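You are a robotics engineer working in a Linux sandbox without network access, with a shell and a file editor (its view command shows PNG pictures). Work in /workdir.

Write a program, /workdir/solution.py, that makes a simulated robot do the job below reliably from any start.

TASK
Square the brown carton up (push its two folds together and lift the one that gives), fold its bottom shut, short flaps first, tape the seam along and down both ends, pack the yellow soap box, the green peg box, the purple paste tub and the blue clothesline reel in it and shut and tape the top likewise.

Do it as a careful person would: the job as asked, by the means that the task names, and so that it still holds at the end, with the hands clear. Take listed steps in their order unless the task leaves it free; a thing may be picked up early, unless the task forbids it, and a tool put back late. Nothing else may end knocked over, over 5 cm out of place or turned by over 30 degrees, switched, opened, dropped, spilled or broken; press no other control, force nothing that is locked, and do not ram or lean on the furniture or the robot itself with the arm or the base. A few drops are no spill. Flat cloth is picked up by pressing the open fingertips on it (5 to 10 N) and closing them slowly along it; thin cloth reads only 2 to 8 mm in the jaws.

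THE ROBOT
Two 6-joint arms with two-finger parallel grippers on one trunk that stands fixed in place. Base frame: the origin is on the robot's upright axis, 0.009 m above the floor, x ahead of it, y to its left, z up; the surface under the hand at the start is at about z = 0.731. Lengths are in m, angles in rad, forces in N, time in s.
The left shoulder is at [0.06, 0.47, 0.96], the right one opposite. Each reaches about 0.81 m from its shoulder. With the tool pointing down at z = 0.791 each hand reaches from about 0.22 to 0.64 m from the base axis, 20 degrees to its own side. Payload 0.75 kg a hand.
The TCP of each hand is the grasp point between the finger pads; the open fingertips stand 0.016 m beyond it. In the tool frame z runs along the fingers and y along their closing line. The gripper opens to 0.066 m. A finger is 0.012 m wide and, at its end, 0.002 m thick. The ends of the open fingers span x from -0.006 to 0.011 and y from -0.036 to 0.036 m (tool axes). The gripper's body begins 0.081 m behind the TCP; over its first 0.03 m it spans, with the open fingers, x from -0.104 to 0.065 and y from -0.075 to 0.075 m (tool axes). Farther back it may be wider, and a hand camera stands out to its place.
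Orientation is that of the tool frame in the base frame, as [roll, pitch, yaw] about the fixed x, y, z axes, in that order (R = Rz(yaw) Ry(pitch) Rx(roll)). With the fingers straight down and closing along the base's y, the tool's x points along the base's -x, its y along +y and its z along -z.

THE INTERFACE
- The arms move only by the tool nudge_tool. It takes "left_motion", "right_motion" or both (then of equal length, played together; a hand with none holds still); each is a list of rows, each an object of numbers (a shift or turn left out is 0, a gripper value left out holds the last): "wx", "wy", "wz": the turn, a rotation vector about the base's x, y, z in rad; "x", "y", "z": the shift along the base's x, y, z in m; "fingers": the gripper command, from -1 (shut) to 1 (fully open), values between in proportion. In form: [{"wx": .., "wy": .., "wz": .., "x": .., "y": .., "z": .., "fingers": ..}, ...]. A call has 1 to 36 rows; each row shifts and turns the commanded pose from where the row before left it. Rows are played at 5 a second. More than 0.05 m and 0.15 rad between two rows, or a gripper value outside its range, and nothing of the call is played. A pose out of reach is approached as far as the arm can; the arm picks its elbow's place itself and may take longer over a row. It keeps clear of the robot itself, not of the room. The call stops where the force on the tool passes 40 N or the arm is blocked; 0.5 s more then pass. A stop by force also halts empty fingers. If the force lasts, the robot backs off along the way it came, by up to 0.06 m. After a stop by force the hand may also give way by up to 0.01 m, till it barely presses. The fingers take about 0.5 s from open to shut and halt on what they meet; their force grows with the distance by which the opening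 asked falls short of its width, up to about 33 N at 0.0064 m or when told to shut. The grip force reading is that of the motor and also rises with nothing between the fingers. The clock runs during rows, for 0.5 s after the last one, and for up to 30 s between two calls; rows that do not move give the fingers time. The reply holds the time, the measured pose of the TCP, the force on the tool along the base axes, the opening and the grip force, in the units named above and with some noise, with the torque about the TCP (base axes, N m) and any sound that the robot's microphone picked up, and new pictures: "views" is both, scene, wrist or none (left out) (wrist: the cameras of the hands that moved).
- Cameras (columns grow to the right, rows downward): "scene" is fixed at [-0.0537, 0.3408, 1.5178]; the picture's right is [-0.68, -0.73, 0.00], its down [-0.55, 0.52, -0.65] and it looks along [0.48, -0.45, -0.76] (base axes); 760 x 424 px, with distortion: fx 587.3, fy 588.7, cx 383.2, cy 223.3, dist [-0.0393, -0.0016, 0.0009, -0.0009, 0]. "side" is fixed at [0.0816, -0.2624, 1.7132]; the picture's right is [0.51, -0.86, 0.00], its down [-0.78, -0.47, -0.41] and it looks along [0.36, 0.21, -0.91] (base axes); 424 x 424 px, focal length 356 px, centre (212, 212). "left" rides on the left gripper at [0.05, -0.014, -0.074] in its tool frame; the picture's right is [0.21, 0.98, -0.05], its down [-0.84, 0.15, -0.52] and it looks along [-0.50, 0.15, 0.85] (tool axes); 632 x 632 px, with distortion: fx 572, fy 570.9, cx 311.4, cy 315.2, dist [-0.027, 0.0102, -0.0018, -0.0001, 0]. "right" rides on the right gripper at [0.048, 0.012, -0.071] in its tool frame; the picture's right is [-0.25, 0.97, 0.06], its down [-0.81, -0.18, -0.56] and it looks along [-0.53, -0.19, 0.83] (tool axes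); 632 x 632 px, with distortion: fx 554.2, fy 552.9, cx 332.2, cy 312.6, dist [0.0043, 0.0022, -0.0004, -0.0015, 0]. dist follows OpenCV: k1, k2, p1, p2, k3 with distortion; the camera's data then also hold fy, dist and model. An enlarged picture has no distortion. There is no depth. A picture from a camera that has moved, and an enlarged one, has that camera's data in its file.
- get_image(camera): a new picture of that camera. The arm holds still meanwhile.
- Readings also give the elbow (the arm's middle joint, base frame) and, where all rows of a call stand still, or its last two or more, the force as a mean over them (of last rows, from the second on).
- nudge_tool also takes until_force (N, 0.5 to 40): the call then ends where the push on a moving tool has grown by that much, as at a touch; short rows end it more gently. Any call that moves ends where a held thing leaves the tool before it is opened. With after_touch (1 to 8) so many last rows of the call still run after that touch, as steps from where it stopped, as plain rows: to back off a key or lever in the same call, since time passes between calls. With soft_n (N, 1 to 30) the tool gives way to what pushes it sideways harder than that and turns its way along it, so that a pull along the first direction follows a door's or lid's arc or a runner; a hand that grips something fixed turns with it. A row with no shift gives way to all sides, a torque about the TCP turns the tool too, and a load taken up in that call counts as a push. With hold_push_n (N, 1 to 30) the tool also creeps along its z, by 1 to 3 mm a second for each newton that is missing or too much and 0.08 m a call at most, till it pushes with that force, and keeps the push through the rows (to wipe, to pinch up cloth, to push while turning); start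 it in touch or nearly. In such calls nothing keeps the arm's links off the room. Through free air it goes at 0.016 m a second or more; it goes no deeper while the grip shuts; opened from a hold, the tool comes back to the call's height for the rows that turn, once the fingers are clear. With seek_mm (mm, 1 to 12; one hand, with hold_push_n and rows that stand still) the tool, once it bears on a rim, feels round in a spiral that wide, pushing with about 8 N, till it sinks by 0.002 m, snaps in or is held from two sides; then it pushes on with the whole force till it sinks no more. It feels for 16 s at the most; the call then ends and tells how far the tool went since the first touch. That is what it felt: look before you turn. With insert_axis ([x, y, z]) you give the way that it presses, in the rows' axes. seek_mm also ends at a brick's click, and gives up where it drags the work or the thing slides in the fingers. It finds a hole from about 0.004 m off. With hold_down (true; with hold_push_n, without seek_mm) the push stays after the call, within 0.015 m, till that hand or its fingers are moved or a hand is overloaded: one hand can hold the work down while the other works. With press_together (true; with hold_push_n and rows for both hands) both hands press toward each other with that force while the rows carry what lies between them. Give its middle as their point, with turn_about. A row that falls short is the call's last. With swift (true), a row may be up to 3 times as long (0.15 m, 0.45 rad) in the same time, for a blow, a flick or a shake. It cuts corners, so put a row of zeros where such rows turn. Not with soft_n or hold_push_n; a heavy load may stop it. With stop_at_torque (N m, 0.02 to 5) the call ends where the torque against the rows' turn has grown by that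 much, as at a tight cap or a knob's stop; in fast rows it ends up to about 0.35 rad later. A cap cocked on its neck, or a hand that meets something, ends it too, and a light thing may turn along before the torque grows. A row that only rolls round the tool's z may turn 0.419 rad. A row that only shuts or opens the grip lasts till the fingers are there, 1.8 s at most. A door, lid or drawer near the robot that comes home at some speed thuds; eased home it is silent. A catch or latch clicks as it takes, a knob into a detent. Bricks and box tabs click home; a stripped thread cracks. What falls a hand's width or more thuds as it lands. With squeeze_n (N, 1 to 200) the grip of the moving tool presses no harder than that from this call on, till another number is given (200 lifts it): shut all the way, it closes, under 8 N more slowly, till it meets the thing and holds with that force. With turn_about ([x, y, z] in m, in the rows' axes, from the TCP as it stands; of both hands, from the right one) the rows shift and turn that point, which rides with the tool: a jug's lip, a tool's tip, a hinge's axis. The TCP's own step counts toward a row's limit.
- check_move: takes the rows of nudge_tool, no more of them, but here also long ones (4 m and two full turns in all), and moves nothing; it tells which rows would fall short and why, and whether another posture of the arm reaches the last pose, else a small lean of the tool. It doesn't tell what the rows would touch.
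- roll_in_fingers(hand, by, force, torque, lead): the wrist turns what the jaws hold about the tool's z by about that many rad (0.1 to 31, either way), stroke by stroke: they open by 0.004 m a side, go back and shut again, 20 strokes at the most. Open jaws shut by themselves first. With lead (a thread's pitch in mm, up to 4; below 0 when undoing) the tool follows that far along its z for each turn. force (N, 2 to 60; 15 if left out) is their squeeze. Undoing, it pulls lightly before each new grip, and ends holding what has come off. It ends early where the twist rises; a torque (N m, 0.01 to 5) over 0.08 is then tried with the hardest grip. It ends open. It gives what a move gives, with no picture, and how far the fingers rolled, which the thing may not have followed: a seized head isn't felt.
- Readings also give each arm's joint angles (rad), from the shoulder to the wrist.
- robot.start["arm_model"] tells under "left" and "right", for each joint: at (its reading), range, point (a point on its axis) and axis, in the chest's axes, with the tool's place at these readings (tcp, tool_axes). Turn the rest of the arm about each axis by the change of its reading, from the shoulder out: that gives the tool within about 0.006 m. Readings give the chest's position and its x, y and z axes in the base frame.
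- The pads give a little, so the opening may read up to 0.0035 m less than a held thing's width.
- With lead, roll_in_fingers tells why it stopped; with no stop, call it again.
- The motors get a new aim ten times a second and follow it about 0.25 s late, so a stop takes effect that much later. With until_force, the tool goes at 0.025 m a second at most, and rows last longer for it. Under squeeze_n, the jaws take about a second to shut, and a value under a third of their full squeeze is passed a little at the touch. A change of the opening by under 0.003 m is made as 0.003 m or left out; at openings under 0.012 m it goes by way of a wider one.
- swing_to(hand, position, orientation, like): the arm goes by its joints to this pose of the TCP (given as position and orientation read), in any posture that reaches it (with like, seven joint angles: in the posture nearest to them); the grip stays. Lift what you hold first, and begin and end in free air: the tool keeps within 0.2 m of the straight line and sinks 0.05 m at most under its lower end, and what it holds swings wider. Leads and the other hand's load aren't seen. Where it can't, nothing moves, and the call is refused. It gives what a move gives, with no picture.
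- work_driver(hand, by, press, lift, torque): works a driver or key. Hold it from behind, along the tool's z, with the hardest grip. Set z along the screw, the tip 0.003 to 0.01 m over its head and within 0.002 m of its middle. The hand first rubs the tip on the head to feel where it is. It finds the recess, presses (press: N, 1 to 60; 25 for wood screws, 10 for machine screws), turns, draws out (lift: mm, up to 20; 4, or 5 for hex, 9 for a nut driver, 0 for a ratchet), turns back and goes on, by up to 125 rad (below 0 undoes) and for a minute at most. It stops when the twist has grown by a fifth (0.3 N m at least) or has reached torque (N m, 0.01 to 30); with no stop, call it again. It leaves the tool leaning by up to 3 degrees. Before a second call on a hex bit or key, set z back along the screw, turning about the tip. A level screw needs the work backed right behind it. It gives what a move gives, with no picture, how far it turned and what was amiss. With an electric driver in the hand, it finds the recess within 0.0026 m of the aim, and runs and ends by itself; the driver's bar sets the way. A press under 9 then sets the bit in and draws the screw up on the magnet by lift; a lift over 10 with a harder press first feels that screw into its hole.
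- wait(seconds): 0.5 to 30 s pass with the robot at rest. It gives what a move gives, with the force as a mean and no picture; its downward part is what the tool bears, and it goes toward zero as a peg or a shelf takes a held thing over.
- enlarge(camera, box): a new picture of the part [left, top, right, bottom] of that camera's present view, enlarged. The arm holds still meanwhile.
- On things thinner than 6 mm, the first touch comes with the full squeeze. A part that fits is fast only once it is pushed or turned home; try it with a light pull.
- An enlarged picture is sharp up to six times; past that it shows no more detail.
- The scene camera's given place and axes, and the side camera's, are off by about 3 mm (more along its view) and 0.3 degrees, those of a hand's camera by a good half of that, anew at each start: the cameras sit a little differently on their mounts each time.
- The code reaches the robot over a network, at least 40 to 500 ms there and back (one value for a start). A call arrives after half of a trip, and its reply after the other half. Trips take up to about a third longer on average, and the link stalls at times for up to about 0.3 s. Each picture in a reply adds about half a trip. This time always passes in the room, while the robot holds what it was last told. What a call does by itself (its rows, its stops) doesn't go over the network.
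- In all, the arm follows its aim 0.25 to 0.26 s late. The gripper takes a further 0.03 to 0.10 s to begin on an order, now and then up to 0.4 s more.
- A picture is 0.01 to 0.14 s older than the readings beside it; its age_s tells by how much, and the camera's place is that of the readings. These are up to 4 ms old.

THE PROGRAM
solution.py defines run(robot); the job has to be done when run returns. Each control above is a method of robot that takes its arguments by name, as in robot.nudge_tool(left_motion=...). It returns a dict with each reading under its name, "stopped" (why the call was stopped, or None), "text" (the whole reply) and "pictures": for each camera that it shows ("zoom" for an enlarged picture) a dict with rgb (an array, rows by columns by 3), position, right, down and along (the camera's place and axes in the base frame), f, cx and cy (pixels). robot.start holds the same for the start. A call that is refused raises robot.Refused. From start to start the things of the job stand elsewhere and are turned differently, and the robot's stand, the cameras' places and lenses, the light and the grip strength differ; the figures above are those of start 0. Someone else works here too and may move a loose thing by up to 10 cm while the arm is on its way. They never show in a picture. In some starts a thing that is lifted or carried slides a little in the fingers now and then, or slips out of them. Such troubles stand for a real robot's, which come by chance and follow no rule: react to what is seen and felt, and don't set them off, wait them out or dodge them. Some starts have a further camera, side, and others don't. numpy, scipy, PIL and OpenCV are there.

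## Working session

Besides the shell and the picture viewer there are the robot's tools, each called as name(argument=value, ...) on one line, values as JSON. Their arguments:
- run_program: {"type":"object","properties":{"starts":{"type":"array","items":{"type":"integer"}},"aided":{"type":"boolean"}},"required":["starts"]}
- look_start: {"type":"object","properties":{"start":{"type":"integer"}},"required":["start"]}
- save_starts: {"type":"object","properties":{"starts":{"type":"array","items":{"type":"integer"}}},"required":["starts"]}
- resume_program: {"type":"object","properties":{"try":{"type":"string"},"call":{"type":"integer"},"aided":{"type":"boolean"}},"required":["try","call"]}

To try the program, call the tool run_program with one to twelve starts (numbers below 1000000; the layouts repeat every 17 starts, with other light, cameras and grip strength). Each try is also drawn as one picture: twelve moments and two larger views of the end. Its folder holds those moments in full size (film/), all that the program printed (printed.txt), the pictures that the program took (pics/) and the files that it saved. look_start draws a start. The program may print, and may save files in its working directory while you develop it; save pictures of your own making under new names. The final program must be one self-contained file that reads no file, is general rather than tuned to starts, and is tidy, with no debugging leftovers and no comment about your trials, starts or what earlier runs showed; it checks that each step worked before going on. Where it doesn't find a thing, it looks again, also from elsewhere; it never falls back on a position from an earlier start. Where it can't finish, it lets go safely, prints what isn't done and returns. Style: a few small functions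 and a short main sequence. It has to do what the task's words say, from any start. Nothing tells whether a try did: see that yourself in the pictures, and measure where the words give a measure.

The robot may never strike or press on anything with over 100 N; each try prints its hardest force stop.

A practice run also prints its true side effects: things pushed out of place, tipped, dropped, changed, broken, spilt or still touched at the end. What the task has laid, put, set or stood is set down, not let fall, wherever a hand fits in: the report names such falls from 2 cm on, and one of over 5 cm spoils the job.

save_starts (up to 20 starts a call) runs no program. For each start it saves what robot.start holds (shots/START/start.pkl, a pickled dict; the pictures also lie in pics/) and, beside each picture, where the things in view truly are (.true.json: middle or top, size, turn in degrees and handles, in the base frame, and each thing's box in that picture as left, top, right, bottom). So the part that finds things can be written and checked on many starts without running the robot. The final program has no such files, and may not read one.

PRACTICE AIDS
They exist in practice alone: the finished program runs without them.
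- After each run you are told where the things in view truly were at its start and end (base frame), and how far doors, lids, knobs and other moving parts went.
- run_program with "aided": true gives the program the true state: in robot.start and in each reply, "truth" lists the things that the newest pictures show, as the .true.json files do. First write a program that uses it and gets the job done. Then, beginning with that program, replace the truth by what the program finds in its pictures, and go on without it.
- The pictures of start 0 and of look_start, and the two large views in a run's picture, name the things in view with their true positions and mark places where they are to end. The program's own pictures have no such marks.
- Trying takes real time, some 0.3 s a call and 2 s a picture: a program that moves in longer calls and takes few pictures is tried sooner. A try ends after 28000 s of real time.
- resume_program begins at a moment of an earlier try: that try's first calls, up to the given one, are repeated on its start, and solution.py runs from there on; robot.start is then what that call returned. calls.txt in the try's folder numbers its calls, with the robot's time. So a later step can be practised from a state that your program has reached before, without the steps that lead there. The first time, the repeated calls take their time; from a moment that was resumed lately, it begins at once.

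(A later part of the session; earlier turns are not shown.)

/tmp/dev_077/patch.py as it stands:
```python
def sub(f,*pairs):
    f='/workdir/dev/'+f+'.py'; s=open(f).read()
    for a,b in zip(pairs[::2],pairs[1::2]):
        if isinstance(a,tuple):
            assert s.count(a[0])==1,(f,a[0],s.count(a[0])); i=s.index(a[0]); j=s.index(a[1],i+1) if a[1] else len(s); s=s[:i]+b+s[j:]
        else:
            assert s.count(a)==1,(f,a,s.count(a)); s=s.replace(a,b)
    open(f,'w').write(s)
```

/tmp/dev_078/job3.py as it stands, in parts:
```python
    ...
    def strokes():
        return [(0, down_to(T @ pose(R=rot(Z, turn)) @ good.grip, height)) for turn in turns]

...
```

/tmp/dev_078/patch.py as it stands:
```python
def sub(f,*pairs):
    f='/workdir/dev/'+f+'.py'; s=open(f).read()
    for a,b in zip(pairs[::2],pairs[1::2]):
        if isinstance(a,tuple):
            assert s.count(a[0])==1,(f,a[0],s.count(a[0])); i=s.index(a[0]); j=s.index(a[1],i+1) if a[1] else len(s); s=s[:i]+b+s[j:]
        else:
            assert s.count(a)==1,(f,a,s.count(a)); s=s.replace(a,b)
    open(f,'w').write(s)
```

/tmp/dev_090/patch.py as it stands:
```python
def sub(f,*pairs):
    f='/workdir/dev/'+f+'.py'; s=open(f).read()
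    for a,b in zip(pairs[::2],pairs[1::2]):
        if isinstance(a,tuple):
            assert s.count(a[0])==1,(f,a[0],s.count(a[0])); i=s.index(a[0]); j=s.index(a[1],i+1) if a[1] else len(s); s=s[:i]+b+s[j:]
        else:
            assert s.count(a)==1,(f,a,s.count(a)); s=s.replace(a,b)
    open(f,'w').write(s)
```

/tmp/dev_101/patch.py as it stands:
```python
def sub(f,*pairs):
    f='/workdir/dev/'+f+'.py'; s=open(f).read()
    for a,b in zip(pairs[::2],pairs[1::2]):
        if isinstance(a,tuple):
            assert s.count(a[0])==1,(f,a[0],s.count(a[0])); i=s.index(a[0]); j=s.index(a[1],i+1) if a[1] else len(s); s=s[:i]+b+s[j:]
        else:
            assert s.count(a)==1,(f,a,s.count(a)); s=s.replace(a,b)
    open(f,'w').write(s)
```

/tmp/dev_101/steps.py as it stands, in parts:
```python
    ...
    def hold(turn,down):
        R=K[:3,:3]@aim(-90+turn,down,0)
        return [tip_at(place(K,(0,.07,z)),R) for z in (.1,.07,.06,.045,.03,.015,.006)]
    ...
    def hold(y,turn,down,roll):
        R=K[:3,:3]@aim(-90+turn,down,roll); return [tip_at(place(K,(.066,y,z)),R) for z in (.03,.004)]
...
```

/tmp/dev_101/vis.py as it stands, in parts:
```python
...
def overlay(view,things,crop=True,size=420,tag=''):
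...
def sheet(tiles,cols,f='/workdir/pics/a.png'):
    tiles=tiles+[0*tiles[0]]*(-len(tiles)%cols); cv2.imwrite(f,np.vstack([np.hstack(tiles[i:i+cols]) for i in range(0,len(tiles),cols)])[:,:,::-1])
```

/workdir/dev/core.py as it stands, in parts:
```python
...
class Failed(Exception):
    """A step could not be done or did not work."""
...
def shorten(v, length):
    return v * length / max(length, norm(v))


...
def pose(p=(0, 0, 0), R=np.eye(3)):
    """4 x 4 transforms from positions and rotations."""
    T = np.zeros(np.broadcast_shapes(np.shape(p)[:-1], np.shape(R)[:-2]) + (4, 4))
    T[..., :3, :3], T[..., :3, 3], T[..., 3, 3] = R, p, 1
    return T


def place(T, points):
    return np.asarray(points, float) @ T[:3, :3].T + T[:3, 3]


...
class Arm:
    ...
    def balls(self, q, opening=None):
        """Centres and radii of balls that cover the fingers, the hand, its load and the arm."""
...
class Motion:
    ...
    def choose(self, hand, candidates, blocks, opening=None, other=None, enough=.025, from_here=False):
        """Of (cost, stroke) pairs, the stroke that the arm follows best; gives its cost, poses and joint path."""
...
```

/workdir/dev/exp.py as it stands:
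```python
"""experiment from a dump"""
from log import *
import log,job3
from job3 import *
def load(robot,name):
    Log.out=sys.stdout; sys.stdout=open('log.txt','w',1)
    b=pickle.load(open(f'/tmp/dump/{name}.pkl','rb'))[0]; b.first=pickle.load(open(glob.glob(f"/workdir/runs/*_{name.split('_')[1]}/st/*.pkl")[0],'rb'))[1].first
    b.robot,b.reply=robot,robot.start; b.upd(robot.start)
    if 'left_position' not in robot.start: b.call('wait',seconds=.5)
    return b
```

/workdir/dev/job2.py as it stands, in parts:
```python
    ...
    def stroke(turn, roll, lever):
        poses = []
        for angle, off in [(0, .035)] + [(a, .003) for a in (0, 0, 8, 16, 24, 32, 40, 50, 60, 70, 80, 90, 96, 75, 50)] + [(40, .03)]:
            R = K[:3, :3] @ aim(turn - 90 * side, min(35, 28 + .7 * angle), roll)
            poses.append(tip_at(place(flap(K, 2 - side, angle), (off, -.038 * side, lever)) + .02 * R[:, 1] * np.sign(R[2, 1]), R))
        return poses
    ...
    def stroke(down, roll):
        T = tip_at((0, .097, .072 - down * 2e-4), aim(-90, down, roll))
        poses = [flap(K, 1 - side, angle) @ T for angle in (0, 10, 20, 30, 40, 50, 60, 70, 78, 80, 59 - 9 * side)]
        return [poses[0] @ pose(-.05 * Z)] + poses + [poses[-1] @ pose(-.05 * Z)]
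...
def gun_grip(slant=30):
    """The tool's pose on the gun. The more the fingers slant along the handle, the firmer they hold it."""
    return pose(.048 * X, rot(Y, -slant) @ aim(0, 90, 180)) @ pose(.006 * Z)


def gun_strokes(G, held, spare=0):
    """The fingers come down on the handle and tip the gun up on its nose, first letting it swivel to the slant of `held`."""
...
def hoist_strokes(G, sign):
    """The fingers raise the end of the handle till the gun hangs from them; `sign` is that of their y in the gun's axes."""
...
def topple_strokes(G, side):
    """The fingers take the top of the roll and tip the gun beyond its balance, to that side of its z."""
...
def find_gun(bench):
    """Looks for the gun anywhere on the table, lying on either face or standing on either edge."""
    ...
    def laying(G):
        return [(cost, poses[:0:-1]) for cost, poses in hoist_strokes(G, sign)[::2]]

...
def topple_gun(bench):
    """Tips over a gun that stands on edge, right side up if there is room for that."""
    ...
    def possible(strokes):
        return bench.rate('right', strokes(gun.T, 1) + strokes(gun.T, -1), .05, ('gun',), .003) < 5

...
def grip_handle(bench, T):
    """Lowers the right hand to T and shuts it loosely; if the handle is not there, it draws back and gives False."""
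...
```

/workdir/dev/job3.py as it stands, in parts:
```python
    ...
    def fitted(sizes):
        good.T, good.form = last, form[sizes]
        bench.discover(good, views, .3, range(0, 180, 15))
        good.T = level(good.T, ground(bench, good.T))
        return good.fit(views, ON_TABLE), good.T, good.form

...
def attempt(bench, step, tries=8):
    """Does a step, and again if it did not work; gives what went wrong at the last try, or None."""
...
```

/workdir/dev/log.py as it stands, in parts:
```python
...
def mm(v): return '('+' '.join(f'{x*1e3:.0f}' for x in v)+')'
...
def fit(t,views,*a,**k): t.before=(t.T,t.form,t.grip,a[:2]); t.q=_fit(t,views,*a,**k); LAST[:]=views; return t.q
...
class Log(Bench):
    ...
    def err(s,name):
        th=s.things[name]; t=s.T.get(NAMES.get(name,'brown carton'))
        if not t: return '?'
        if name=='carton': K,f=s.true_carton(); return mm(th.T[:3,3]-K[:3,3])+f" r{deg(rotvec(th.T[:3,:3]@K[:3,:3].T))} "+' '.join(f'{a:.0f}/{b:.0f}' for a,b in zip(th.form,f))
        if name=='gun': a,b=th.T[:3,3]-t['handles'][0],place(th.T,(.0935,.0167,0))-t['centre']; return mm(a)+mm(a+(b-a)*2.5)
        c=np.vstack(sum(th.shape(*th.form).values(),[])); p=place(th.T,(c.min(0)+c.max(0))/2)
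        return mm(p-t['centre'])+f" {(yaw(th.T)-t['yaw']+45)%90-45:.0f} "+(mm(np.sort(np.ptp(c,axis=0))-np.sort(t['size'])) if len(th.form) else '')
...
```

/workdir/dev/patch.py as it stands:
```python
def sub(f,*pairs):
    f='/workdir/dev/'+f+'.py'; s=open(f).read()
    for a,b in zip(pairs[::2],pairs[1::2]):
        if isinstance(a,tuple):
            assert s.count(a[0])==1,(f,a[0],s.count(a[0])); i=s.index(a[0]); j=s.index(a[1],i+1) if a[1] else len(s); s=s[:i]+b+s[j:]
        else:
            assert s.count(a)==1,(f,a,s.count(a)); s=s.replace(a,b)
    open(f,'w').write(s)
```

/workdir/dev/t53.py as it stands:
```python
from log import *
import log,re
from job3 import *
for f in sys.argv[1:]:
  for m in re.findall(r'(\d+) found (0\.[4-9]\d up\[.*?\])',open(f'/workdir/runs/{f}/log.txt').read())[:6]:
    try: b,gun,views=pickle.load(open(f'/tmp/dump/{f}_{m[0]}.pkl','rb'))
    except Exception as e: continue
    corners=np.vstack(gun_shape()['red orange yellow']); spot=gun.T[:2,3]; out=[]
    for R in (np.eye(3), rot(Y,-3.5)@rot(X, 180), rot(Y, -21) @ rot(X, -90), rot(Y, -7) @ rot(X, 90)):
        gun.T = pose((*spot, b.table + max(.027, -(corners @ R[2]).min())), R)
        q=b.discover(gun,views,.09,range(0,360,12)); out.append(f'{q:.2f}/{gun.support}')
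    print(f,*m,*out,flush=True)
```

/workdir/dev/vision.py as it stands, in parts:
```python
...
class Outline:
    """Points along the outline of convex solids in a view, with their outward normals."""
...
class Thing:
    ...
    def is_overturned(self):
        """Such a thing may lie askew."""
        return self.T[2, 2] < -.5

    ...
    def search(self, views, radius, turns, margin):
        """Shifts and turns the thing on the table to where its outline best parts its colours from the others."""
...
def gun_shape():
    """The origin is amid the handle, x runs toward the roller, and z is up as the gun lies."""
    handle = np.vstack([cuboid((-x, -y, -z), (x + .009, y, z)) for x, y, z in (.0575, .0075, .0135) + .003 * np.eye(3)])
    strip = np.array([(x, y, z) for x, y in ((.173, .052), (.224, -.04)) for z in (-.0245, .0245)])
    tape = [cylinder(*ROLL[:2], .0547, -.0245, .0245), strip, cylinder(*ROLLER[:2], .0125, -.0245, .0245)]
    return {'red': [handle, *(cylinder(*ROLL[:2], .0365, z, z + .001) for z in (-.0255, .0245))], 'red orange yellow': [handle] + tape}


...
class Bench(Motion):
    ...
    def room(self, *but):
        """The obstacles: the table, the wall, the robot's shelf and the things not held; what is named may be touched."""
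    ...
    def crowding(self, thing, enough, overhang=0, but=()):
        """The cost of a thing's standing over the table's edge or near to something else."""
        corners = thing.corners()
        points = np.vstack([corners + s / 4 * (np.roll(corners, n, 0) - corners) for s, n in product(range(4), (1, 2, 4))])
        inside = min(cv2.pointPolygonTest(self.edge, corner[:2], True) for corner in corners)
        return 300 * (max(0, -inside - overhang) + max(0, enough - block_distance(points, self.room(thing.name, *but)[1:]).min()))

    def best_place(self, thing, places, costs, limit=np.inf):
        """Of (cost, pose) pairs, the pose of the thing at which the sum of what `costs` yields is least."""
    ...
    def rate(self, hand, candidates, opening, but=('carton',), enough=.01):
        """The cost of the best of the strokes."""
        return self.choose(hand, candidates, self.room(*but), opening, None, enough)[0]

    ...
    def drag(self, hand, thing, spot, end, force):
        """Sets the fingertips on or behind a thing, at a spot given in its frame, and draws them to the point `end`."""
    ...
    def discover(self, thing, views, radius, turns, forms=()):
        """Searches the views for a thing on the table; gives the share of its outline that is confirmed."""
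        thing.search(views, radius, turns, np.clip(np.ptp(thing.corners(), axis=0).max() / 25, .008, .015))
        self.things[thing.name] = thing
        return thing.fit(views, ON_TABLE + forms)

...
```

View /tmp/m.jpg

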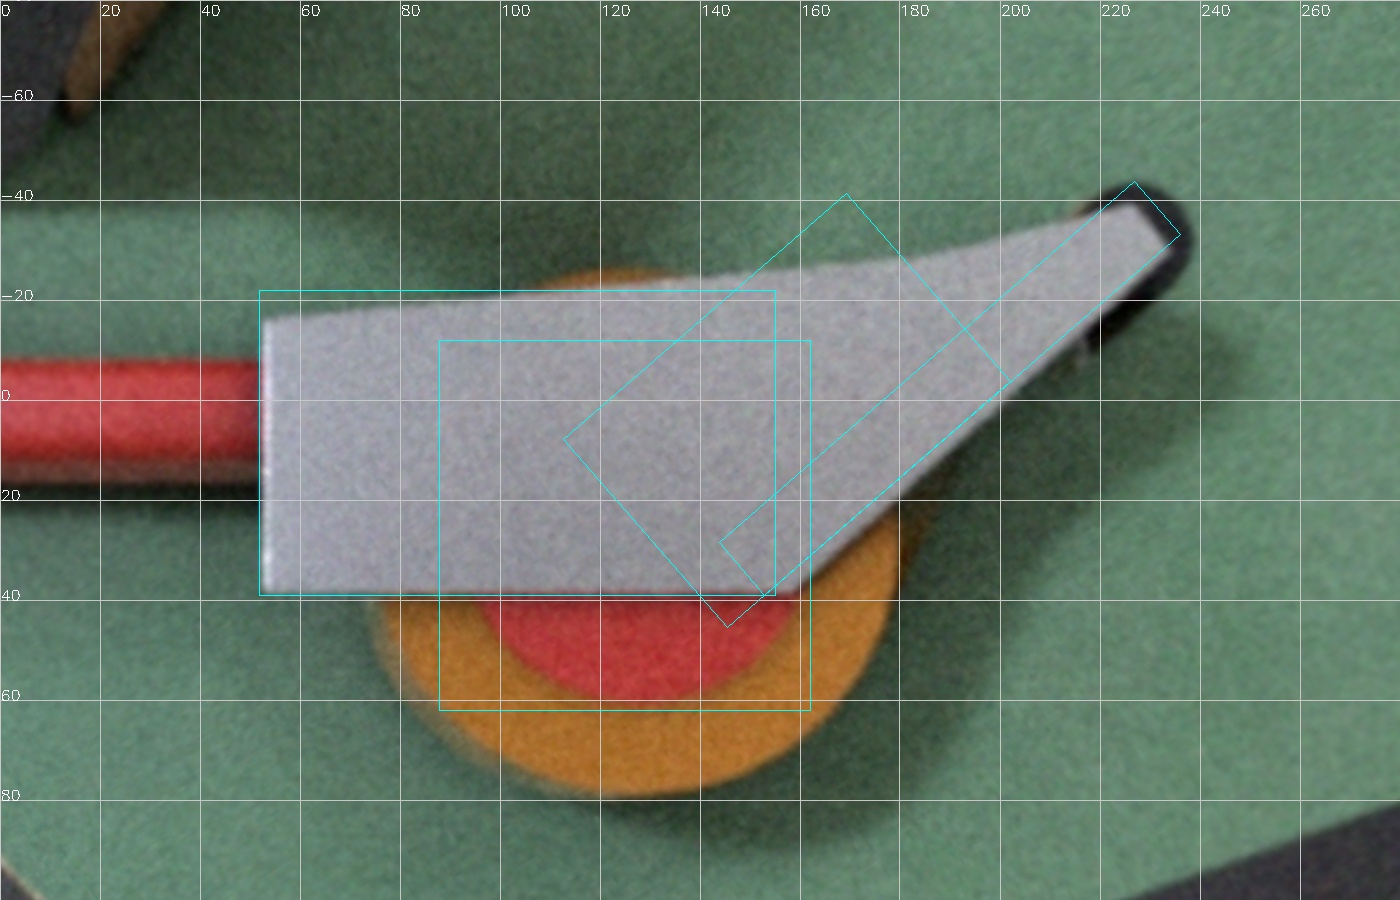

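```bash
cd /workdir/dev && cat > p.py <<'E'
from patch import sub
sub('vision',"""        return Outline(view, solids, screens + [(self.T @ T, half) for T, half in SCREENS.get(self.name, ())])""",
"""        shade = vec(.012, .012, 0) * self.is_overturned()
        return Outline(view, solids, screens + [(self.T @ T, half + shade) for T, half in SCREENS.get(self.name, ())])""",
'''        """Such a thing may lie askew."""
''','''        """Such a thing may lie askew, and its underside shades its colours."""
''')
E
python3 p.py
(python3 t53.py 126_start66 125_start60 126_start79 > /tmp/a.txt 2>&1 &  python3 t53.py 126_start81 122_start60 117_start45 > /tmp/b.txt 2>&1; wait); cat /tmp/a.txt /tmp/b.txt
```

```text
126_start66 314 0.69 up[-1.  0.] 0.00/-11 0.00/-20 0.71/12 0.19/-17
126_start66 318 0.43 up[1. 0.] 0.24/-39 0.44/-2 0.58/10 0.41/-10
126_start66 323 0.81 up[0. 1.] 0.82/199 0.90/248 0.35/-132 0.40/-78
126_start66 328 0.76 up[ 0. -1.] 0.50/3 0.79/97 0.66/62 0.57/35
126_start66 359 0.80 up[ 0. -1.] 0.59/85 0.95/236 0.48/-10 0.45/-36
126_start66 364 0.68 up[0. 1.] 0.71/163 0.90/247 0.40/-94 0.29/-189
125_start60 342 0.94 up[ 0. -1.] 0.45/-25 0.94/183 0.59/50 0.60/57
125_start60 347 0.90 up[ 0. -1.] 0.54/31 0.96/241 0.43/-55 0.40/-72
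125_start60 355 0.92 up[ 0. -1.] 0.65/88 0.97/171 0.66/84 0.67/89
125_start60 360 0.90 up[ 0. -1.] 0.53/29 0.95/244 0.39/-77 0.41/-63
125_start60 391 0.97 up[0. 1.] 0.97/291 0.83/121 0.61/60 0.73/137
125_start60 396 0.95 up[0. 1.] 0.91/427 0.69/139 0.41/-95 0.54/38
126_start81 495 0.82 up[ 0. -1.] 0.41/-51 0.90/138 0.27/-105 0.24/-125
126_start81 500 0.78 up[ 0. -1.] 0.32/-93 0.88/146 0.28/-135 0.23/-136
126_start81 521 0.77 up[ 0. -1.] 0.36/-82 0.54/21 0.25/-150 0.25/-142
126_start81 526 0.72 up[ 0. -1.] 0.33/-93 0.49/1 0.30/-127 0.25/-118
126_start81 547 0.78 up[ 0. -1.] 0.34/-142 0.85/133 0.22/-182 0.26/-132
126_start81 552 0.70 up[ 0. -1.] 0.34/-116 0.80/115 0.30/-121 0.27/-103
122_start60 321 0.92 up[ 0. -1.] 0.85/155 0.92/161 0.84/150 0.89/178
122_start60 326 0.84 up[1. 0.] 0.56/52 0.72/143 0.50/8 0.85/284
122_start60 351 0.79 up[1. 0.] 0.60/90 0.72/130 0.66/120 0.84/303
122_start60 356 0.83 up[1. 0.] 0.63/140 0.71/150 0.55/50 0.86/390
122_start60 381 0.87 up[1. 0.] 0.47/-23 0.54/23 0.72/204 0.88/332
122_start60 386 0.86 up[1. 0.] 0.55/59 0.55/47 0.68/202 0.86/397
```

```bash
cd /workdir/dev && cat > t54.py <<'E'
from log import *
import log,re
from job3 import *
tiles=[]
for n in (521,526):
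    b,gun,views=pickle.load(open(f'/tmp/dump/126_start81_{n}.pkl','rb'))
    corners=np.vstack(gun_shape()['red orange yellow']); spot=gun.T[:2,3]
    R=rot(Y,-3.5)@rot(X, 180)
    gun.T = pose((*spot, b.table + max(.027, -(corners @ R[2]).min())), R)
    gun.search(views,.09,range(0,360,12),.0124); print(b.err('gun'))
    q=gun.fit(views,ON_TABLE); print(q,gun.support,b.err('gun'))
    tiles+=[overlay(v,[gun],size=400,tag=v.camera) for v in views if v.camera!='left']
    q=gun.fit(views,ON_TABLE); print(q,gun.support,b.err('gun'))
sheet(tiles,3,'/tmp/m.jpg')
E
python3 t54.py
```

```text
(18 -5 3)(484 -99 3)
0.5440414507772021 22 (26 -3 3)(490 -107 3)
0.5412371134020618 21 (27 -3 3)(490 -108 3)
(44 -14 3)(510 -108 3)
0.4919786096256685 2 (43 -14 3)(507 -116 5)
0.5027322404371585 6 (44 -14 2)(507 -120 7)
```

View /tmp/m.jpg

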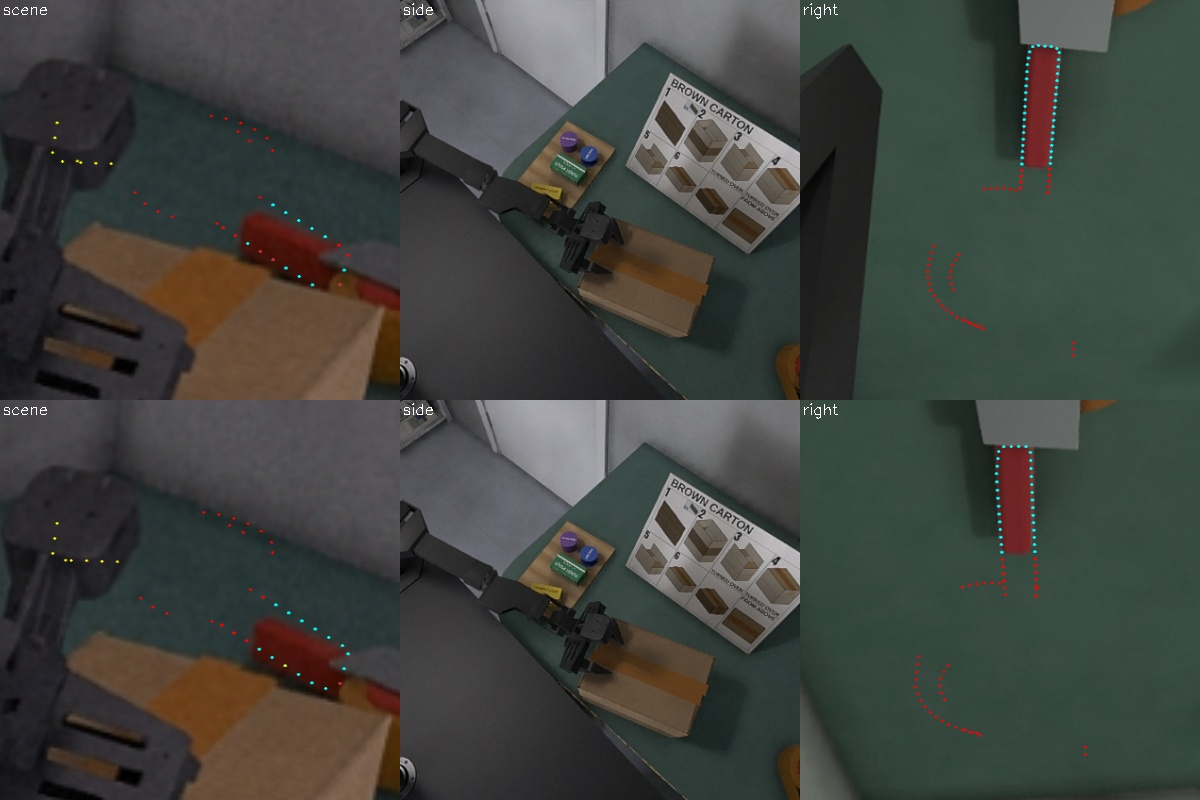

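```bash
cd /workdir/dev && cat > p.py <<'E'
from patch import sub
sub('job2',("    def fitted(R):\n        gun.T = pose((*spot","    spots = [(gun.T[:2, 3], .3)"),'''    def fitted(R, turn):
        gun.T = pose((*spot, bench.table + max(.028, -(corners @ R[2]).min())), R)
        return bench.discover(gun, views, radius, range(turn, turn + 180, 10)), gun.T, gun.support

    gun, corners = bench.things['gun'], np.vstack(gun_shape()['red orange yellow'])
    rests = np.eye(3), rot(Y, -3.5) @ rot(X, 180), rot(Y, -21) @ rot(X, -90), rot(Y, -7) @ rot(X, 90)
''',
"""        sure, gun.T = max(map(fitted, (np.eye(3), rot(X, 180), rot(Y, -21) @ rot(X, -90), rot(Y, -7) @ rot(X, 90))), key=lambda seen: seen[0])
""","""        sure, gun.T, _ = max((fitted(R, turn) for R, turn in product(rests, (0, 180))), key=lambda seen: seen[2])
""",
("def hoist_gun(bench):","    def laying(G):"),'''def hoist_gun(bench):
    """Lets the gun dangle from the end of its handle and lays it down right side up; gives False if it gets no hold."""
''',
"hoist_strokes(gun.T, s), .05, ('gun',), .003))","hoist_strokes(gun.T, s), .062, ('gun',)))",
"""lambda: hoist_strokes(gun.T, sign), .05)
    if not grip_handle(bench, stroke[1]):
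        raise Failed('the gun cannot be gripped')
""","""lambda: hoist_strokes(gun.T, sign), .062)
    if not (bench.can('right', [(0, stroke)], .062, gun) and grip_handle(bench, stroke[1])):
        return False
""",
"""but=('table',), enough=-1), G)
""","""but=('table',), enough=-1), G)
    return True
""",
("    def possible(strokes):","    raise Failed('the gun lies where"),'''    def possible(strokes):
        return bench.can('right', strokes(gun.T, 1) + strokes(gun.T, -1), .062, gun)

    gun = bench.things['gun']
    for _ in range(6):
        find_gun(bench)
        up = round(gun.T[2, 2])
        if up > 0 and bench.can('right', gun_strokes(gun.T, gun_grip()), .05, gun):
            return
        if not up and possible(topple_strokes):
            topple_gun(bench)
        elif not (up and possible(hoist_strokes) and hoist_gun(bench)):
            top, way = place(gun.T, ROLL) + (.027 if up else .054) * Z, shorten(place(gun.home - gun.T, ROLL) * (1, 1, 0), .1)
            bench.drag('right', gun, place(inv(gun.T), top), top + way, 9)
''')
sub('vision',"    def go(self, hand, candidates",'''    def can(self, hand, candidates, opening, thing):
        """Whether the best of the strokes on a thing is in fair reach and runs into nothing else."""
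        cost, _, path = self.choose(hand, candidates, self.room(thing.name), opening, None, .003)
        return cost < 5.5 and gap(self.arms[hand].balls(path, opening), self.room(thing.name, 'table')).min() > -.002

    def go(self, hand, candidates''')
E
python3 p.py
cat > t56.py <<'E'
from log import *
import log,re
from job3 import *
for f in sorted(glob.glob('/workdir/runs/12[256]_*/log.txt')):
  r=f.split('/')[-2]
  for m in re.findall(r'(\d+) found (0\.[7-9]\d up\[.*?\])',open(f).read())[1:5:2]:
    try: b,gun,views=pickle.load(open(f'/tmp/dump/{r}_{m[0]}.pkl','rb'))
    except Exception as e: continue
    out=[]
    for c,o in ((gun_strokes(gun.T,gun_grip()) if gun.T[2,2]>.5 else [],.05),(hoist_strokes(gun.T,1)+hoist_strokes(gun.T,-1) if abs(gun.T[2,2])>.5 else topple_strokes(gun.T,1)+topple_strokes(gun.T,-1),.062)):
        cost,_,path=b.choose('right',c,b.room('gun'),o,None,.003)
        out.append('-' if path is None else f"{cost:.1f}/{gap(b.arms['right'].balls(path,o),b.room('gun','table')).min()*1e3:.0f}")
    print(r,*m,*out,'way',mm(place(gun.home - gun.T, ROLL)))
E
python3 t56.py
```

```text
122_start60 326 0.84 up[1. 0.] - 0.1/45 way (-204 117 -34)
122_start60 356 0.83 up[1. 0.] - 0.7/45 way (-259 71 -38)
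125_start60 347 0.90 up[ 0. -1.] - 0.8/29 way (-135 157 2)
125_start60 360 0.90 up[ 0. -1.] - 0.8/29 way (-134 157 2)
126_start66 328 0.76 up[ 0. -1.] - 1.9/-3 way (87 21 1)
126_start81 500 0.78 up[ 0. -1.] - 0.2/30 way (-13 89 1)
126_start81 526 0.72 up[ 0. -1.] - 0.7/31 way (-18 103 1)
```

```bash
cd /workdir/dev && cat > p.py <<'E'
from patch import sub
sub('job2',("def right_gun(bench):","    raise Failed('the gun lies where"),'''def righting_strokes(G):
    return [stroke for side in (1, -1) for stroke in (hoist_strokes if round(G[2, 2]) else topple_strokes)(G, side)]


def slide_gun(bench):
    """Drags the gun toward where there is room to right it."""
    def costs(G):
        yield 10 * norm(place(G - gun.home, ROLL))
        yield bench.crowding(gun, .04)
        yield min(bench.rate('right', righting_strokes(G), .062, ('gun', 'table'), .025), 12)

    gun = bench.things['gun']
    G = bench.best_place(gun, [(0, pose(rot(Z, way) @ X * .09) @ gun.T) for way in range(0, 360, 30)], costs)
    top = place(inv(gun.T), place(gun.T, ROLL) + (.027 if round(gun.T[2, 2]) else .054) * Z)
    bench.drag('right', gun, top, place(G, top), 9)


def right_gun(bench):
    """Finds a gun that may have fallen, and slides, tips or turns it over till it can be taken."""
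    gun = bench.things['gun']
    for _ in range(6):
        find_gun(bench)
        if gun.T[2, 2] > .5 and bench.can('right', gun_strokes(gun.T, gun_grip()), .05, gun):
            return
        if not bench.can('right', righting_strokes(gun.T), .062, gun):
            slide_gun(bench)
        elif not round(gun.T[2, 2]):
            topple_gun(bench)
        elif not hoist_gun(bench):
            slide_gun(bench)
''')
sub('vision',"self.room(thing.name, 'table')).min() > -.002","self.room(thing.name)[1:]).min() > .003",
"self.room(thing.name), opening, None, .003)\n        return cost","self.room(thing.name), opening, None, .004)\n        return cost")
E
python3 p.py
cat > t56.py <<'E'
from log import *
import log,re
from job3 import *
for f in sorted(glob.glob('/workdir/runs/12[26]_*/log.txt')):
  r=f.split('/')[-2]; out=[]
  for m in re.findall(r'(\d+) look gun',open(f).read())[0:4:2]:
    try: b,gun,views=pickle.load(open(f'/tmp/dump/{r}_{m}.pkl','rb'))
    except Exception as e: continue
    cost,_,path=b.choose('right',gun_strokes(gun.T,gun_grip()),b.room('gun'),.05,None,.004)
    out.append('-' if path is None else f"{cost:.1f}/{gap(b.arms['right'].balls(path,.05),b.room('gun')[1:]).min()*1e3:.0f}")
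  print(r[-2:],*out,end='; ')
E
python3 t56.py; cat stub; cat job3.py | sed -n '/^STEPS/,$p'
```

```text
08 2.2/30 2.3/45; 52 0.7/45 0.5/45; 53 1.9/45 1.1/45; 54 0.7/45 0.5/45; 56 2.2/38 2.3/44; 58 0.7/45 0.5/45; 59 0.7/45 0.5/45; 60 0.5/9 5.8/45; 61 0.7/45 0.7/45; 62 1.9/45 0.7/45; 63 0.1/9 0.1/7; 64 0.3/3 0.7/45; 65 1.7/45 0.5/45; 66 0.1/45 -; 67 2.3/45 1.3/45; 68 0.1/45 0.1/45; 72 6.1/45 2.7/45; 74 0.9/40 1.5/45; 77 0.5/11 0.7/45; 78 0.7/45 0.7/45; 79 1.9/45 0.9/45; 80 0.1/6 0.5/19; 81 0.9/2 0.7/45; 84 2.3/45 0.7/45; #!/bin/bash
# stub LAST TRIES : dev solution.py
cat > /workdir/solution.py <<F
import sys; sys.path.insert(0,'/workdir/dev')
from log import main
import job3
def run(robot): main(robot,job3.STEPS,${1:-None},${2:-3},${3:-0},${4:-None})
F
STEPS = [('finding the things', survey), ('squaring the carton up', square_up), ('standing it bottom up', stand_up),
         ('folding the bottom shut', fold_shut), ('taping the bottom', tape_bottom),
         ('turning the carton upright', partial(carry_carton, over=True)),
         *[(f'packing the {name}', partial(pack, name)) for name in SLOTS],
         ('folding the top shut', fold_shut), ('taping the top', tape_top)]


def let_go(bench):
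    """Sets down what is held where it came from, and draws the hands back unless they hold the seam."""
    for thing in filter(lambda t: t.hand, bench.things.values()):
        with suppress(Failed):
            bench.press({thing.hand: NONE})
            bench.grip({thing.hand: 0})
            if thing.name in GOODS:
                bench.check_grip(thing)
                set_down(bench, thing, thing.home, .07)
            else:
                put_gun(bench, thing.home)
        if thing.hand and bench.width(thing.hand) < .012:
            bench.release(thing, .02, thing.home[2, 3])
    for arm in filter(lambda a: not a.holds_seam, bench.arms.values()):
        with suppress(Failed):
            if not arm.mass:
                bench.grip({arm.name: min(bench.width(arm.name) + .015, .066)}, squeeze_n=200)
            if gap(arm.balls(arm.q), bench.room()) < .02:
                ways = [(100 * up, [pose(up * Z) @ arm.tool() @ pose(-back * Z)]) for up, back in ((.02, .06), (.06, .03), (.1, 0))]
                bench.press({arm.name: NONE})
                bench.move({arm.name: bench.onward(arm.name, ways)})


def attempt(bench, step, tries=8):
    """Does a step, and again if it did not work; gives what went wrong at the last try, or None."""
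    for _ in range(tries):
        try:
            return step(bench)
        except (Failed, bench.robot.Refused) as error:
            trouble = error
            bench.failed(error)  # dev
            let_go(bench)
    return trouble


def run(robot):
    bench = Bench(robot)
    for i, (_, step) in enumerate(STEPS):
        trouble = attempt(bench, step)
        if trouble:
            bench.arms['left'].holds_seam = False
            let_go(bench)
            print(f'Stopped because {trouble}. Not done:', '; '.join(words for words, _ in STEPS[i:]))
            return
```

```bash
cd /workdir/dev && cat > p.py <<'E'
from patch import sub
sub('job2',"""        elif not hoist_gun(bench):
            slide_gun(bench)
""","""        elif hoist_gun(bench):
            return
        else:
            slide_gun(bench)
""","gun_strokes(gun.T, gun_grip()), .05, gun):","gun_strokes(gun.T, gun_grip()), .05, gun, -.002):")
sub('vision',"self.room(thing.name)[1:]).min() > .003","self.room(thing.name)[1:]).min() > spare","def can(self, hand, candidates, opening, thing):","def can(self, hand, candidates, opening, thing, spare=.003):","cost < 5.5","cost < 6")
E
python3 p.py; sed -n '90,$p' log.py; cat > ../solution.py <<'E'
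import sys; sys.path.insert(0,'/workdir/dev')
from exp import *
def run(robot):
    s=os.getcwd().split('start')[-1]
    b=load(robot,{'66':'126_start66_302','81':'126_start81_483'}[s]); log.VERB=0
    print(attempt(b,take_gun,3))
E
```

```text
        s.H=H=Bench.check_grip(s,thing,*a,**k); s.show(thing,f'held{mm(H[:3,3])}a{np.degrees(np.arctan2(H[0,2],-H[2,2])):.0f} w{s.width(thing.hand)*1e3:.0f}'); return H
    def failed(s,e):
        for f in (sys.stdout,s.out): print('!!',s.n,e,[f'{f.name}:{f.lineno}' for f in traceback.extract_tb(e.__traceback__)[1:]],file=f)
    def save(s,stage):
        r=s.robot; s.robot=None; os.makedirs('st',exist_ok=True); pickle.dump((stage,s),open('st/'+'_'.join(f'{v:.4f}' for v in key(s.reply))+'.pkl','wb')); s.robot=r
def key(r): return np.r_[r['left_position'],r['right_position']]
def main(robot,stages,last=None,tries=3,verb=0,dump=None):
    global VERB; VERB=verb
    from job3 import attempt
    out=sys.stdout; sys.stdout=open('log.txt','w',1); Log.out=out
    first=0
    if dump:
        from job3 import let_go
        name,first=dump; b=pickle.load(open(f'/tmp/dump/{name}.pkl','rb'))[0]; b.first=pickle.load(open(glob.glob(f"/workdir/runs/*_{name.split('_')[1]}/st/*.pkl")[0],'rb'))[1].first
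        b.robot,b.reply=robot,robot.start; b.upd(robot.start)
        for t in b.things.values(): t.astray=bool(t.hand) or t.astray or t.name=='gun' and first==4
        for h,a in b.arms.items():
            if np.abs(b.joints(h)-a.q).max()>.15: b.resync(h)
        let_go(b)
    elif robot.start['t']>1:
        f=[f for f in sorted(glob.glob('/workdir/runs/*/st/*_*_*.pkl')) if np.abs(vec(*os.path.basename(f)[:-4].split('_'))-key(robot.start)).max()<.002][-1]; first,b=pickle.load(open(f,'rb')); b.robot=robot
    else:
        if int(os.getcwd().split('start')[-1])//1000==1: robot.start['pictures'].pop('side',None)
        b=Log(robot)
    for i,(words,step) in list(enumerate(stages))[first:last]:
        if attempt(b,step,tries): print('FAILED',b.n,words); print('FAILED',b.n,words,file=out); return
        b.save(i+1); print(f'== {b.n} done:',words)
        if i==0: print('  ',*[k[:3]+b.err(k)+f'q{t.q:.1f}' for k,t in b.things.items()])
Log.walls=[]
```

resume_program(try="126_start66", call=302, aided=true)

```text
start 66: the program ran to its end; ended at 788 s after 93 calls; force stops 0; side effects: parcel back bottom is still touched; parcel front bottom is still touched; parcel gun is still touched; picture: runs/127_start66/film.png
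truly, at the start (base frame, m): brown carton middle [0.375, -0.163, 0.741], turned -93.0 degrees; yellow soap box middle [0.276, 0.077, 0.768], turned 104.0 degrees; brown carton inside top [0.33, -0.161, 0.828], turned -93.0 degrees; green peg box middle [0.362, 0.127, 0.77], turned -40.0 degrees; purple paste tub middle [0.457, 0.09, 0.77], turned 47.0 degrees; blue clothesline reel middle [0.4, 0.178, 0.771], turned -71.0 degrees; brown carton left bottom flap middle [0.287, -0.124, 0.748], turned to 0.0 degrees (shut 90.0, open 0.0); brown carton front bottom flap middle [0.281, -0.158, 0.741], turned to 0.0 degrees (shut 90.0, open 0.0); brown carton left wall middle [0.377, -0.128, 0.748], turned to 2.0 degrees (shut 90.0, open 0.0); goods board middle [0.36, 0.12, 0.746], turned -68.0 degrees; brown carton left top flap middle [0.467, -0.133, 0.748], turned to 0.0 degrees (shut 90.0, open 0.0); brown carton back bottom flap middle [0.273, -0.328, 0.751], turned to 0.0 degrees (shut 90.0, open 0.0); brown carton front top flap middle [0.469, -0.168, 0.741], turned to 0.0 degrees (shut 90.0, open 0.0); brown carton back wall middle [0.366, -0.333, 0.751], turned to 178.0 degrees (shut 90.0, open 0.0); brown carton right bottom flap middle [0.275, -0.363, 0.744], turned to -0.0 degrees (shut 90.0, open 0.0); brown carton right wall middle [0.365, -0.368, 0.744], turned to 2.0 degrees (shut 90.0, open 0.0)
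truly, at the end (base frame, m): brown carton middle [0.27, -0.263, 0.876], turned -72.0 degrees; yellow soap box middle [0.276, 0.077, 0.768], turned 104.0 degrees; brown carton inside top [0.353, -0.236, 0.921], turned -72.0 degrees; green peg box middle [0.362, 0.127, 0.77], turned -40.0 degrees; purple paste tub middle [0.457, 0.09, 0.77], turned 47.0 degrees; blue clothesline reel middle [0.4, 0.178, 0.771], turned -71.0 degrees; brown carton left bottom flap middle [0.329, -0.165, 0.923], turned to 90.0 degrees (shut 90.0, open 0.0); red tape gun middle [0.481, -0.509, 0.929], turned 47.0 degrees; brown carton left wall middle [0.317, -0.123, 0.876], turned to 87.7 degrees (shut 90.0, open 0.0); brown carton front bottom flap middle [0.312, -0.25, 0.926], turned to 90.3 degrees (shut 90.0, open 0.0); brown carton back bottom flap middle [0.397, -0.229, 0.926], turned to 90.3 degrees (shut 90.0, open 0.0); brown carton back wall middle [0.438, -0.216, 0.876], turned to 92.3 degrees (shut 90.0, open 0.0); brown carton right bottom flap middle [0.379, -0.314, 0.92], turned to 93.3 degrees (shut 90.0, open 0.0); brown carton left top flap middle [0.317, -0.123, 0.786], turned to 0.0 degrees (shut 90.0, open 0.0); brown carton front top flap middle [0.271, -0.263, 0.782], turned to 0.5 degrees (shut 90.0, open 0.0); brown carton right wall middle [0.391, -0.356, 0.876], turned to 87.7 degrees (shut 90.0, open 0.0)
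truly, parts that move: brown carton left bottom flap turns from 90 (shut) to 0 (open) degrees: 0 at the start, 0 to 100.8 on the way, 90 at the end; brown carton front bottom flap turns from 90 (shut) to 0 (open) degrees: 0 at the start, -0.4 to 90.3 on the way, 90.3 at the end; brown carton left wall turns from 90 (shut) to 0 (open) degrees: 2 at the start, 2 to 131.8 on the way, 87.7 at the end; brown carton left top flap turns from 90 (shut) to 0 (open) degrees: 0 at the start, 0 to 0 on the way, 0 at the end; brown carton back bottom flap turns from 90 (shut) to 0 (open) degrees: 0 at the start, -10.6 to 90.3 on the way, 90.3 at the end; brown carton front top flap turns from 90 (shut) to 0 (open) degrees: 0 at the start, -0.2 to 1.1 on the way, 0.5 at the end; brown carton back wall turns from 90 (shut) to 0 (open) degrees: 178 at the start, 48.2 to 178 on the way, 92.3 at the end; brown carton right bottom flap turns from 90 (shut) to 0 (open) degrees: -0 at the start, -0 to 152.8 on the way, 93.3 at the end
```

```bash
cd /workdir && dev/l 127_start66
```

```text
309 found 0.41 up[-1.  0.] gun q0.02 (181 -541)171 err (-289 -3 -252)(-337 -308 18)
313 found 0.96 up[0. -1.] gun q0.39 (259 -464)147 err (-211 74 -257)(-48 -163 -17)
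place gun [ 364. -645.] 48 0.2 [0.  0.1 0.2]
319 gun q0.94 (259 -461)146 err (-10 -1 0)(-8 0 -1)
place gun [ 304. -539.] -34 1.1 [1. 0. 0.]
325 gun q0.96 (261 -461)145 err (-8 -3 -1)(-7 -3 -4)
338 gun q0.92 (315 -519)146 err (-11 -3 1)(-13 -3 -4)
344 found 0.90 up[0. -1.] gun q0.30 (319 -515)146 err (-6 2 1)(-5 3 2)
349 found 0.93 up[0. -1.] gun q0.38 (320 -506)146 err (-5 11 1)(-5 10 2)
place gun [ 364. -645.] 48 0.3 [0.  0.1 0.2]
355 gun q0.95 (324 -501)144 err (-9 -3 1)(-10 -1 -1)
364 held(-42 -3 -2)a96 w22 gun q0.88 (475 -610)144 err (-9 -2 -7)(-8 -3 -4)
379 gun q0.67 (374 -647)48 err (-7 0 -4)(-5 -1 -4)
384 gun q0.82 (369 -644)47 err (-12 3 -3)(-7 -1 -3)
395 held(45 2 -6)a33 w22 gun q0.79 (468 -541)43 err (-9 -2 -9)(-5 -3 -9)
None
```

resume_program(try="126_start81", call=483, aided=true)

```text
start 81: the program ran to its end; ended at 1160 s after 54 calls; force stops 0; side effects: parcel back bottom is still touched; parcel front bottom is still touched; parcel gun is still touched; picture: runs/128_start81/film.png
truly, at the start (base frame, m): brown carton middle [0.332, -0.087, 0.745], turned -82.0 degrees; yellow soap box middle [0.321, 0.119, 0.772], turned -57.0 degrees; brown carton inside top [0.287, -0.093, 0.831], turned -82.0 degrees; green peg box middle [0.42, 0.136, 0.774], turned 101.0 degrees; purple paste tub middle [0.482, 0.2, 0.775], turned 125.0 degrees; blue clothesline reel middle [0.491, 0.125, 0.774], turned 16.0 degrees; brown carton back wall middle [0.356, -0.255, 0.754], turned to 178.0 degrees (shut 90.0, open 0.0); brown carton back top flap middle [0.449, -0.241, 0.754], turned to 0.0 degrees (shut 90.0, open 0.0); brown carton front top flap middle [0.424, -0.073, 0.745], turned to 0.0 degrees (shut 90.0, open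 0.0); brown carton left wall middle [0.327, -0.052, 0.751], turned to 2.0 degrees (shut 90.0, open 0.0); brown carton left top flap middle [0.416, -0.039, 0.751], turned to 0.0 degrees (shut 90.0, open 0.0); brown carton back bottom flap middle [0.263, -0.268, 0.754], turned to 0.0 degrees (shut 90.0, open 0.0); brown carton front bottom flap middle [0.239, -0.1, 0.745], turned to 0.0 degrees (shut 90.0, open 0.0); brown carton left bottom flap middle [0.238, -0.065, 0.751], turned to 0.0 degrees (shut 90.0, open 0.0); carton leaflet middle [0.672, -0.161, 0.875], turned -84.0 degrees; goods board middle [0.413, 0.154, 0.749], turned -78.0 degrees
truly, at the end (base frame, m): brown carton middle [0.244, -0.261, 0.879], turned -68.0 degrees; yellow soap box middle [0.319, 0.123, 0.772], turned -58.0 degrees; brown carton inside top [0.325, -0.228, 0.924], turned -68.0 degrees; green peg box middle [0.419, 0.136, 0.774], turned 101.0 degrees; purple paste tub middle [0.482, 0.2, 0.775], turned 125.0 degrees; blue clothesline reel middle [0.491, 0.125, 0.774], turned 16.0 degrees; brown carton left bottom flap middle [0.294, -0.159, 0.926], turned to 90.0 degrees (shut 90.0, open 0.0); red tape gun middle [0.44, -0.605, 0.932], turned -85.0 degrees; brown carton left wall middle [0.279, -0.118, 0.879], turned to 87.7 degrees (shut 90.0, open 0.0); brown carton front bottom flap middle [0.284, -0.244, 0.93], turned to 90.3 degrees (shut 90.0, open 0.0); brown carton back bottom flap middle [0.367, -0.217, 0.93], turned to 90.3 degrees (shut 90.0, open 0.0); brown carton back wall middle [0.407, -0.201, 0.879], turned to 92.3 degrees (shut 90.0, open 0.0); brown carton right bottom flap middle [0.357, -0.303, 0.924], turned to 92.5 degrees (shut 90.0, open 0.0); brown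 carton left top flap middle [0.279, -0.118, 0.789], turned to 0.0 degrees (shut 90.0, open 0.0); brown carton front top flap middle [0.245, -0.261, 0.785], turned to 0.8 degrees (shut 90.0, open 0.0); brown carton back top flap middle [0.407, -0.201, 0.785], turned to 0.3 degrees (shut 90.0, open 0.0)
truly, parts that move: brown carton back wall turns from 90 (shut) to 0 (open) degrees: 178 at the start, 45.5 to 178 on the way, 92.3 at the end; brown carton back top flap turns from 90 (shut) to 0 (open) degrees: 0 at the start, 0 to 2.8 on the way, 0.3 at the end; brown carton front top flap turns from 90 (shut) to 0 (open) degrees: 0 at the start, -0.8 to 1.3 on the way, 0.8 at the end; brown carton left wall turns from 90 (shut) to 0 (open) degrees: 2 at the start, 2 to 134.5 on the way, 87.7 at the end; brown carton left top flap turns from 90 (shut) to 0 (open) degrees: 0 at the start, 0 to 0 on the way, 0 at the end; brown carton back bottom flap turns from 90 (shut) to 0 (open) degrees: 0 at the start, -10.4 to 90.3 on the way, 90.3 at the end; brown carton front bottom flap turns from 90 (shut) to 0 (open) degrees: 0 at the start, 0 to 90.3 on the way, 90.3 at the end; brown carton left bottom flap turns from 90 (shut) to 0 (open) degrees: 0 at the start, 0 to 99.7 on the way, 90 at the end
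```

```bash
cd /workdir; dev/l 128_start81 | cut -c1-100; echo; dev/l 126_start67 905 1020 | cut -c1-200; echo;  dev/l 126_start81 300 400 | grep -v ' carton q' | cut -c1-200
```

```text
490 found 0.57 up[ 0. -1.] gun q0.13 (623 -656)-179 err (195 -192 -510)(371 -267 -268)
495 found 0.89 up[ 0. -1.] gun q0.49 (571 -658)-3 err (143 -194 -511)(-145 -180 -270)
place gun [ 404. -449.] -84 1.1 [0.  0.1 0.2]
501 gun q0.97 (576 -659)-4 err (-5 -2 0)(-6 -1 1)
510 held(-35 -1 2)a94 w22 gun q0.81 (395 -641)-5 err (3 0 -3)(2 -3 -3)
520 gun q0.88 (402 -439)-83 err (-1 -3 0)(-3 -3 0)
526 gun q0.95 (403 -440)-84 err (0 -4 0)(-2 -4 0)
537 held(45 -2 -4)a32 w22 gun q0.81 (420 -579)-83 err (0 4 -1)(-3 -1 -1)
None

912 carton q0.94 (405 -214)19 err (1 -1 0) r(0 0 0) 1/1 89/90 90/90 89/90 94/93
916 held(41 0 -9)a37 w22 gun q0.77 (462 -382)-163 err (1 0 0)(-2 -1 0)
r 6N5t0 r 8N1t0 r 7N1t0 r 7N1t0    924 roller (3 -25 13) true (1 -22 14) e91 sw1 ln0 a37 tw0 rl2 w22.0 F[-9.3  3.1 -3.5]
929 carton q0.99 (405 -214)18 err (1 -1 0) r(0 0 0) 2/1 91/90 89/90 89/90 94/93
933 held(41 0 -10)a37 w22 gun q0.75 (425 -269)-162 err (0 -1 -1)(-2 -1 -1)
r 7N2t0 r 7N2t0 r 7N2t0 r 7N2t0 r 7N2t0    940 roller (2 103 13) true (2 103 14) e90 sw-1 ln0 a37 tw0 rl0 w22.0 F[0.   2.  -9.9]
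946 held(41 0 -9)a36 w22 gun q0.75 (385 -143)-163 err (2 -1 -1)(-3 1 -1)
949 carton q0.99 (404 -213)18 err (0 -1 1) r(0 0 -1) 3/1 93/90 89/90 90/90 94/93
5N-8t1    958 roller (0 135 -14) true (2 135 -11) e34 sw1 ln0 a38 tw0 rl0 w22.0 F[ 2.7 -1.7 0.6]
6N-6t1 5N-5t1 5N-6t2 5N-7t4 [963] snap, rip 5N-6t5 5N-7t6    966 roller (4 123 -36) true (2 134 -46) e38 sw1 ln0 a36 tw-5 rl-2 w23.4 F[ 2.7 -3.3 -2.8]
[970] snap    973 held(36 1 -9)a40 w22 gun q0.77 (350 -41)-162 err (3 0 -4)(1 2 -5)
978 held(36 -1 -7)a38 w22 gun q0.80 (449 -547)-9 err (-1 4 -2)(4 -3 -2)
987 gun q0.87 (338 -536)16 err (2 1 3)(4 -3 3)
996 carton q0.97 (404 -213)19 err (0 0 1) r(0 0 0) 2/1 92/90 90/90 84/90 94/93
tint 49 49 48 49 49 49 48 49 49 47 48 49 47 47 45 44 42 40 41 25 27 26 0 63 67
1006 carton q0.99 (405 -212)19 err (1 1 0) r(0 0 0) 1/1 91/90 90/90 89/90 94/93
tint 50 49 48 49 49 49 48 49 49 49 49 49 48 51 48 48 48 48 48 31 33 34 0 63 67
1016 carton q0.98 (404 -214)18 err (0 -1 0) r(0 0 0) 1/1 89/90 90/90 90/90 93/93
tint 50 49 48 49 49 49 48 49 50 50 50 50 51 51 49 49 48 48 48 44 44 40 0 63 67
!! 1020 the tape has a gap ['tape_top:579', 'tape:477']

302 held(40 -3 -9)a35 w22 gun q0.77 (396 -400)-157 err (4 -3 -4)(0 1 -6)
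r 5N6t0 r 7N3t0 r 7N3t0 r 7N3t0    310 roller (3 -25 10) true (-3 -21 14) e91 sw4 ln0 a35 tw1 rl4 w21.8 F[-2.4  0.5 -3.7]
319 held(43 1 -11)a35 w22 gun q0.90 (350 -284)-157 err (0 1 -3)(-1 0 -2)
r 7N2t0 r 7N1t0 r 8N1t0 r 7N1t0 r 7N2t0    326 roller (0 105 12) true (-1 104 14) e90 sw0 ln0 a35 tw0 rl0 w21.8 F[0.5  1.1 -8.9]
332 held(40 1 -12)a34 w22 gun q0.81 (301 -167)-157 err (2 -1 -5)(-2 3 -5)
3N-3t1    344 roller (0 133 -14) true (-1 136 -8) e10 sw0 ln0 a34 tw0 rl0 w22.0 F[ 1.6 -2.2 0. ]
r 5N-2t1 5N-1t1 5N-1t1 5N0t1 5N1t1    351 roller (0 128 -48) true (-6 136 -50) e15 sw-2 ln-1 a32 tw-3 rl-2 w22.1 F[ 1.6 -3.9 0.9]
358 held(40 1 -14)a32 w22 gun q0.82 (259 -64)-159 err (0 0 -4)(-1 0 -5)
[359] snap    364 held(44 -4 -7)a45 w22 gun q0.69 (369 -572)-55 err (-3 9 0)(-3 -5 1)
373 gun q0.90 (348 -550)-55 err (-1 -3 -2)(-4 -4 -2)
tint 62 61 61 61 59 60 59 62 60 60 58 58 57 58 57 56 56 54 53 39 40 41 87 3 0
tint 62 61 61 61 61 60 60 62 61 60 58 58 58 58 57 57 56 55 56 39 40 41 87 14 0
tint 62 61 61 61 61 60 60 62 61 60 58 58 58 58 57 57 56 55 56 54 53 53 87 14 0
!! 404 the tape has a gap ['tape_bottom:575', 'tape:477']
place gun [ 344. -549.] -54 1.6 [0.  0.3 0.8]
```

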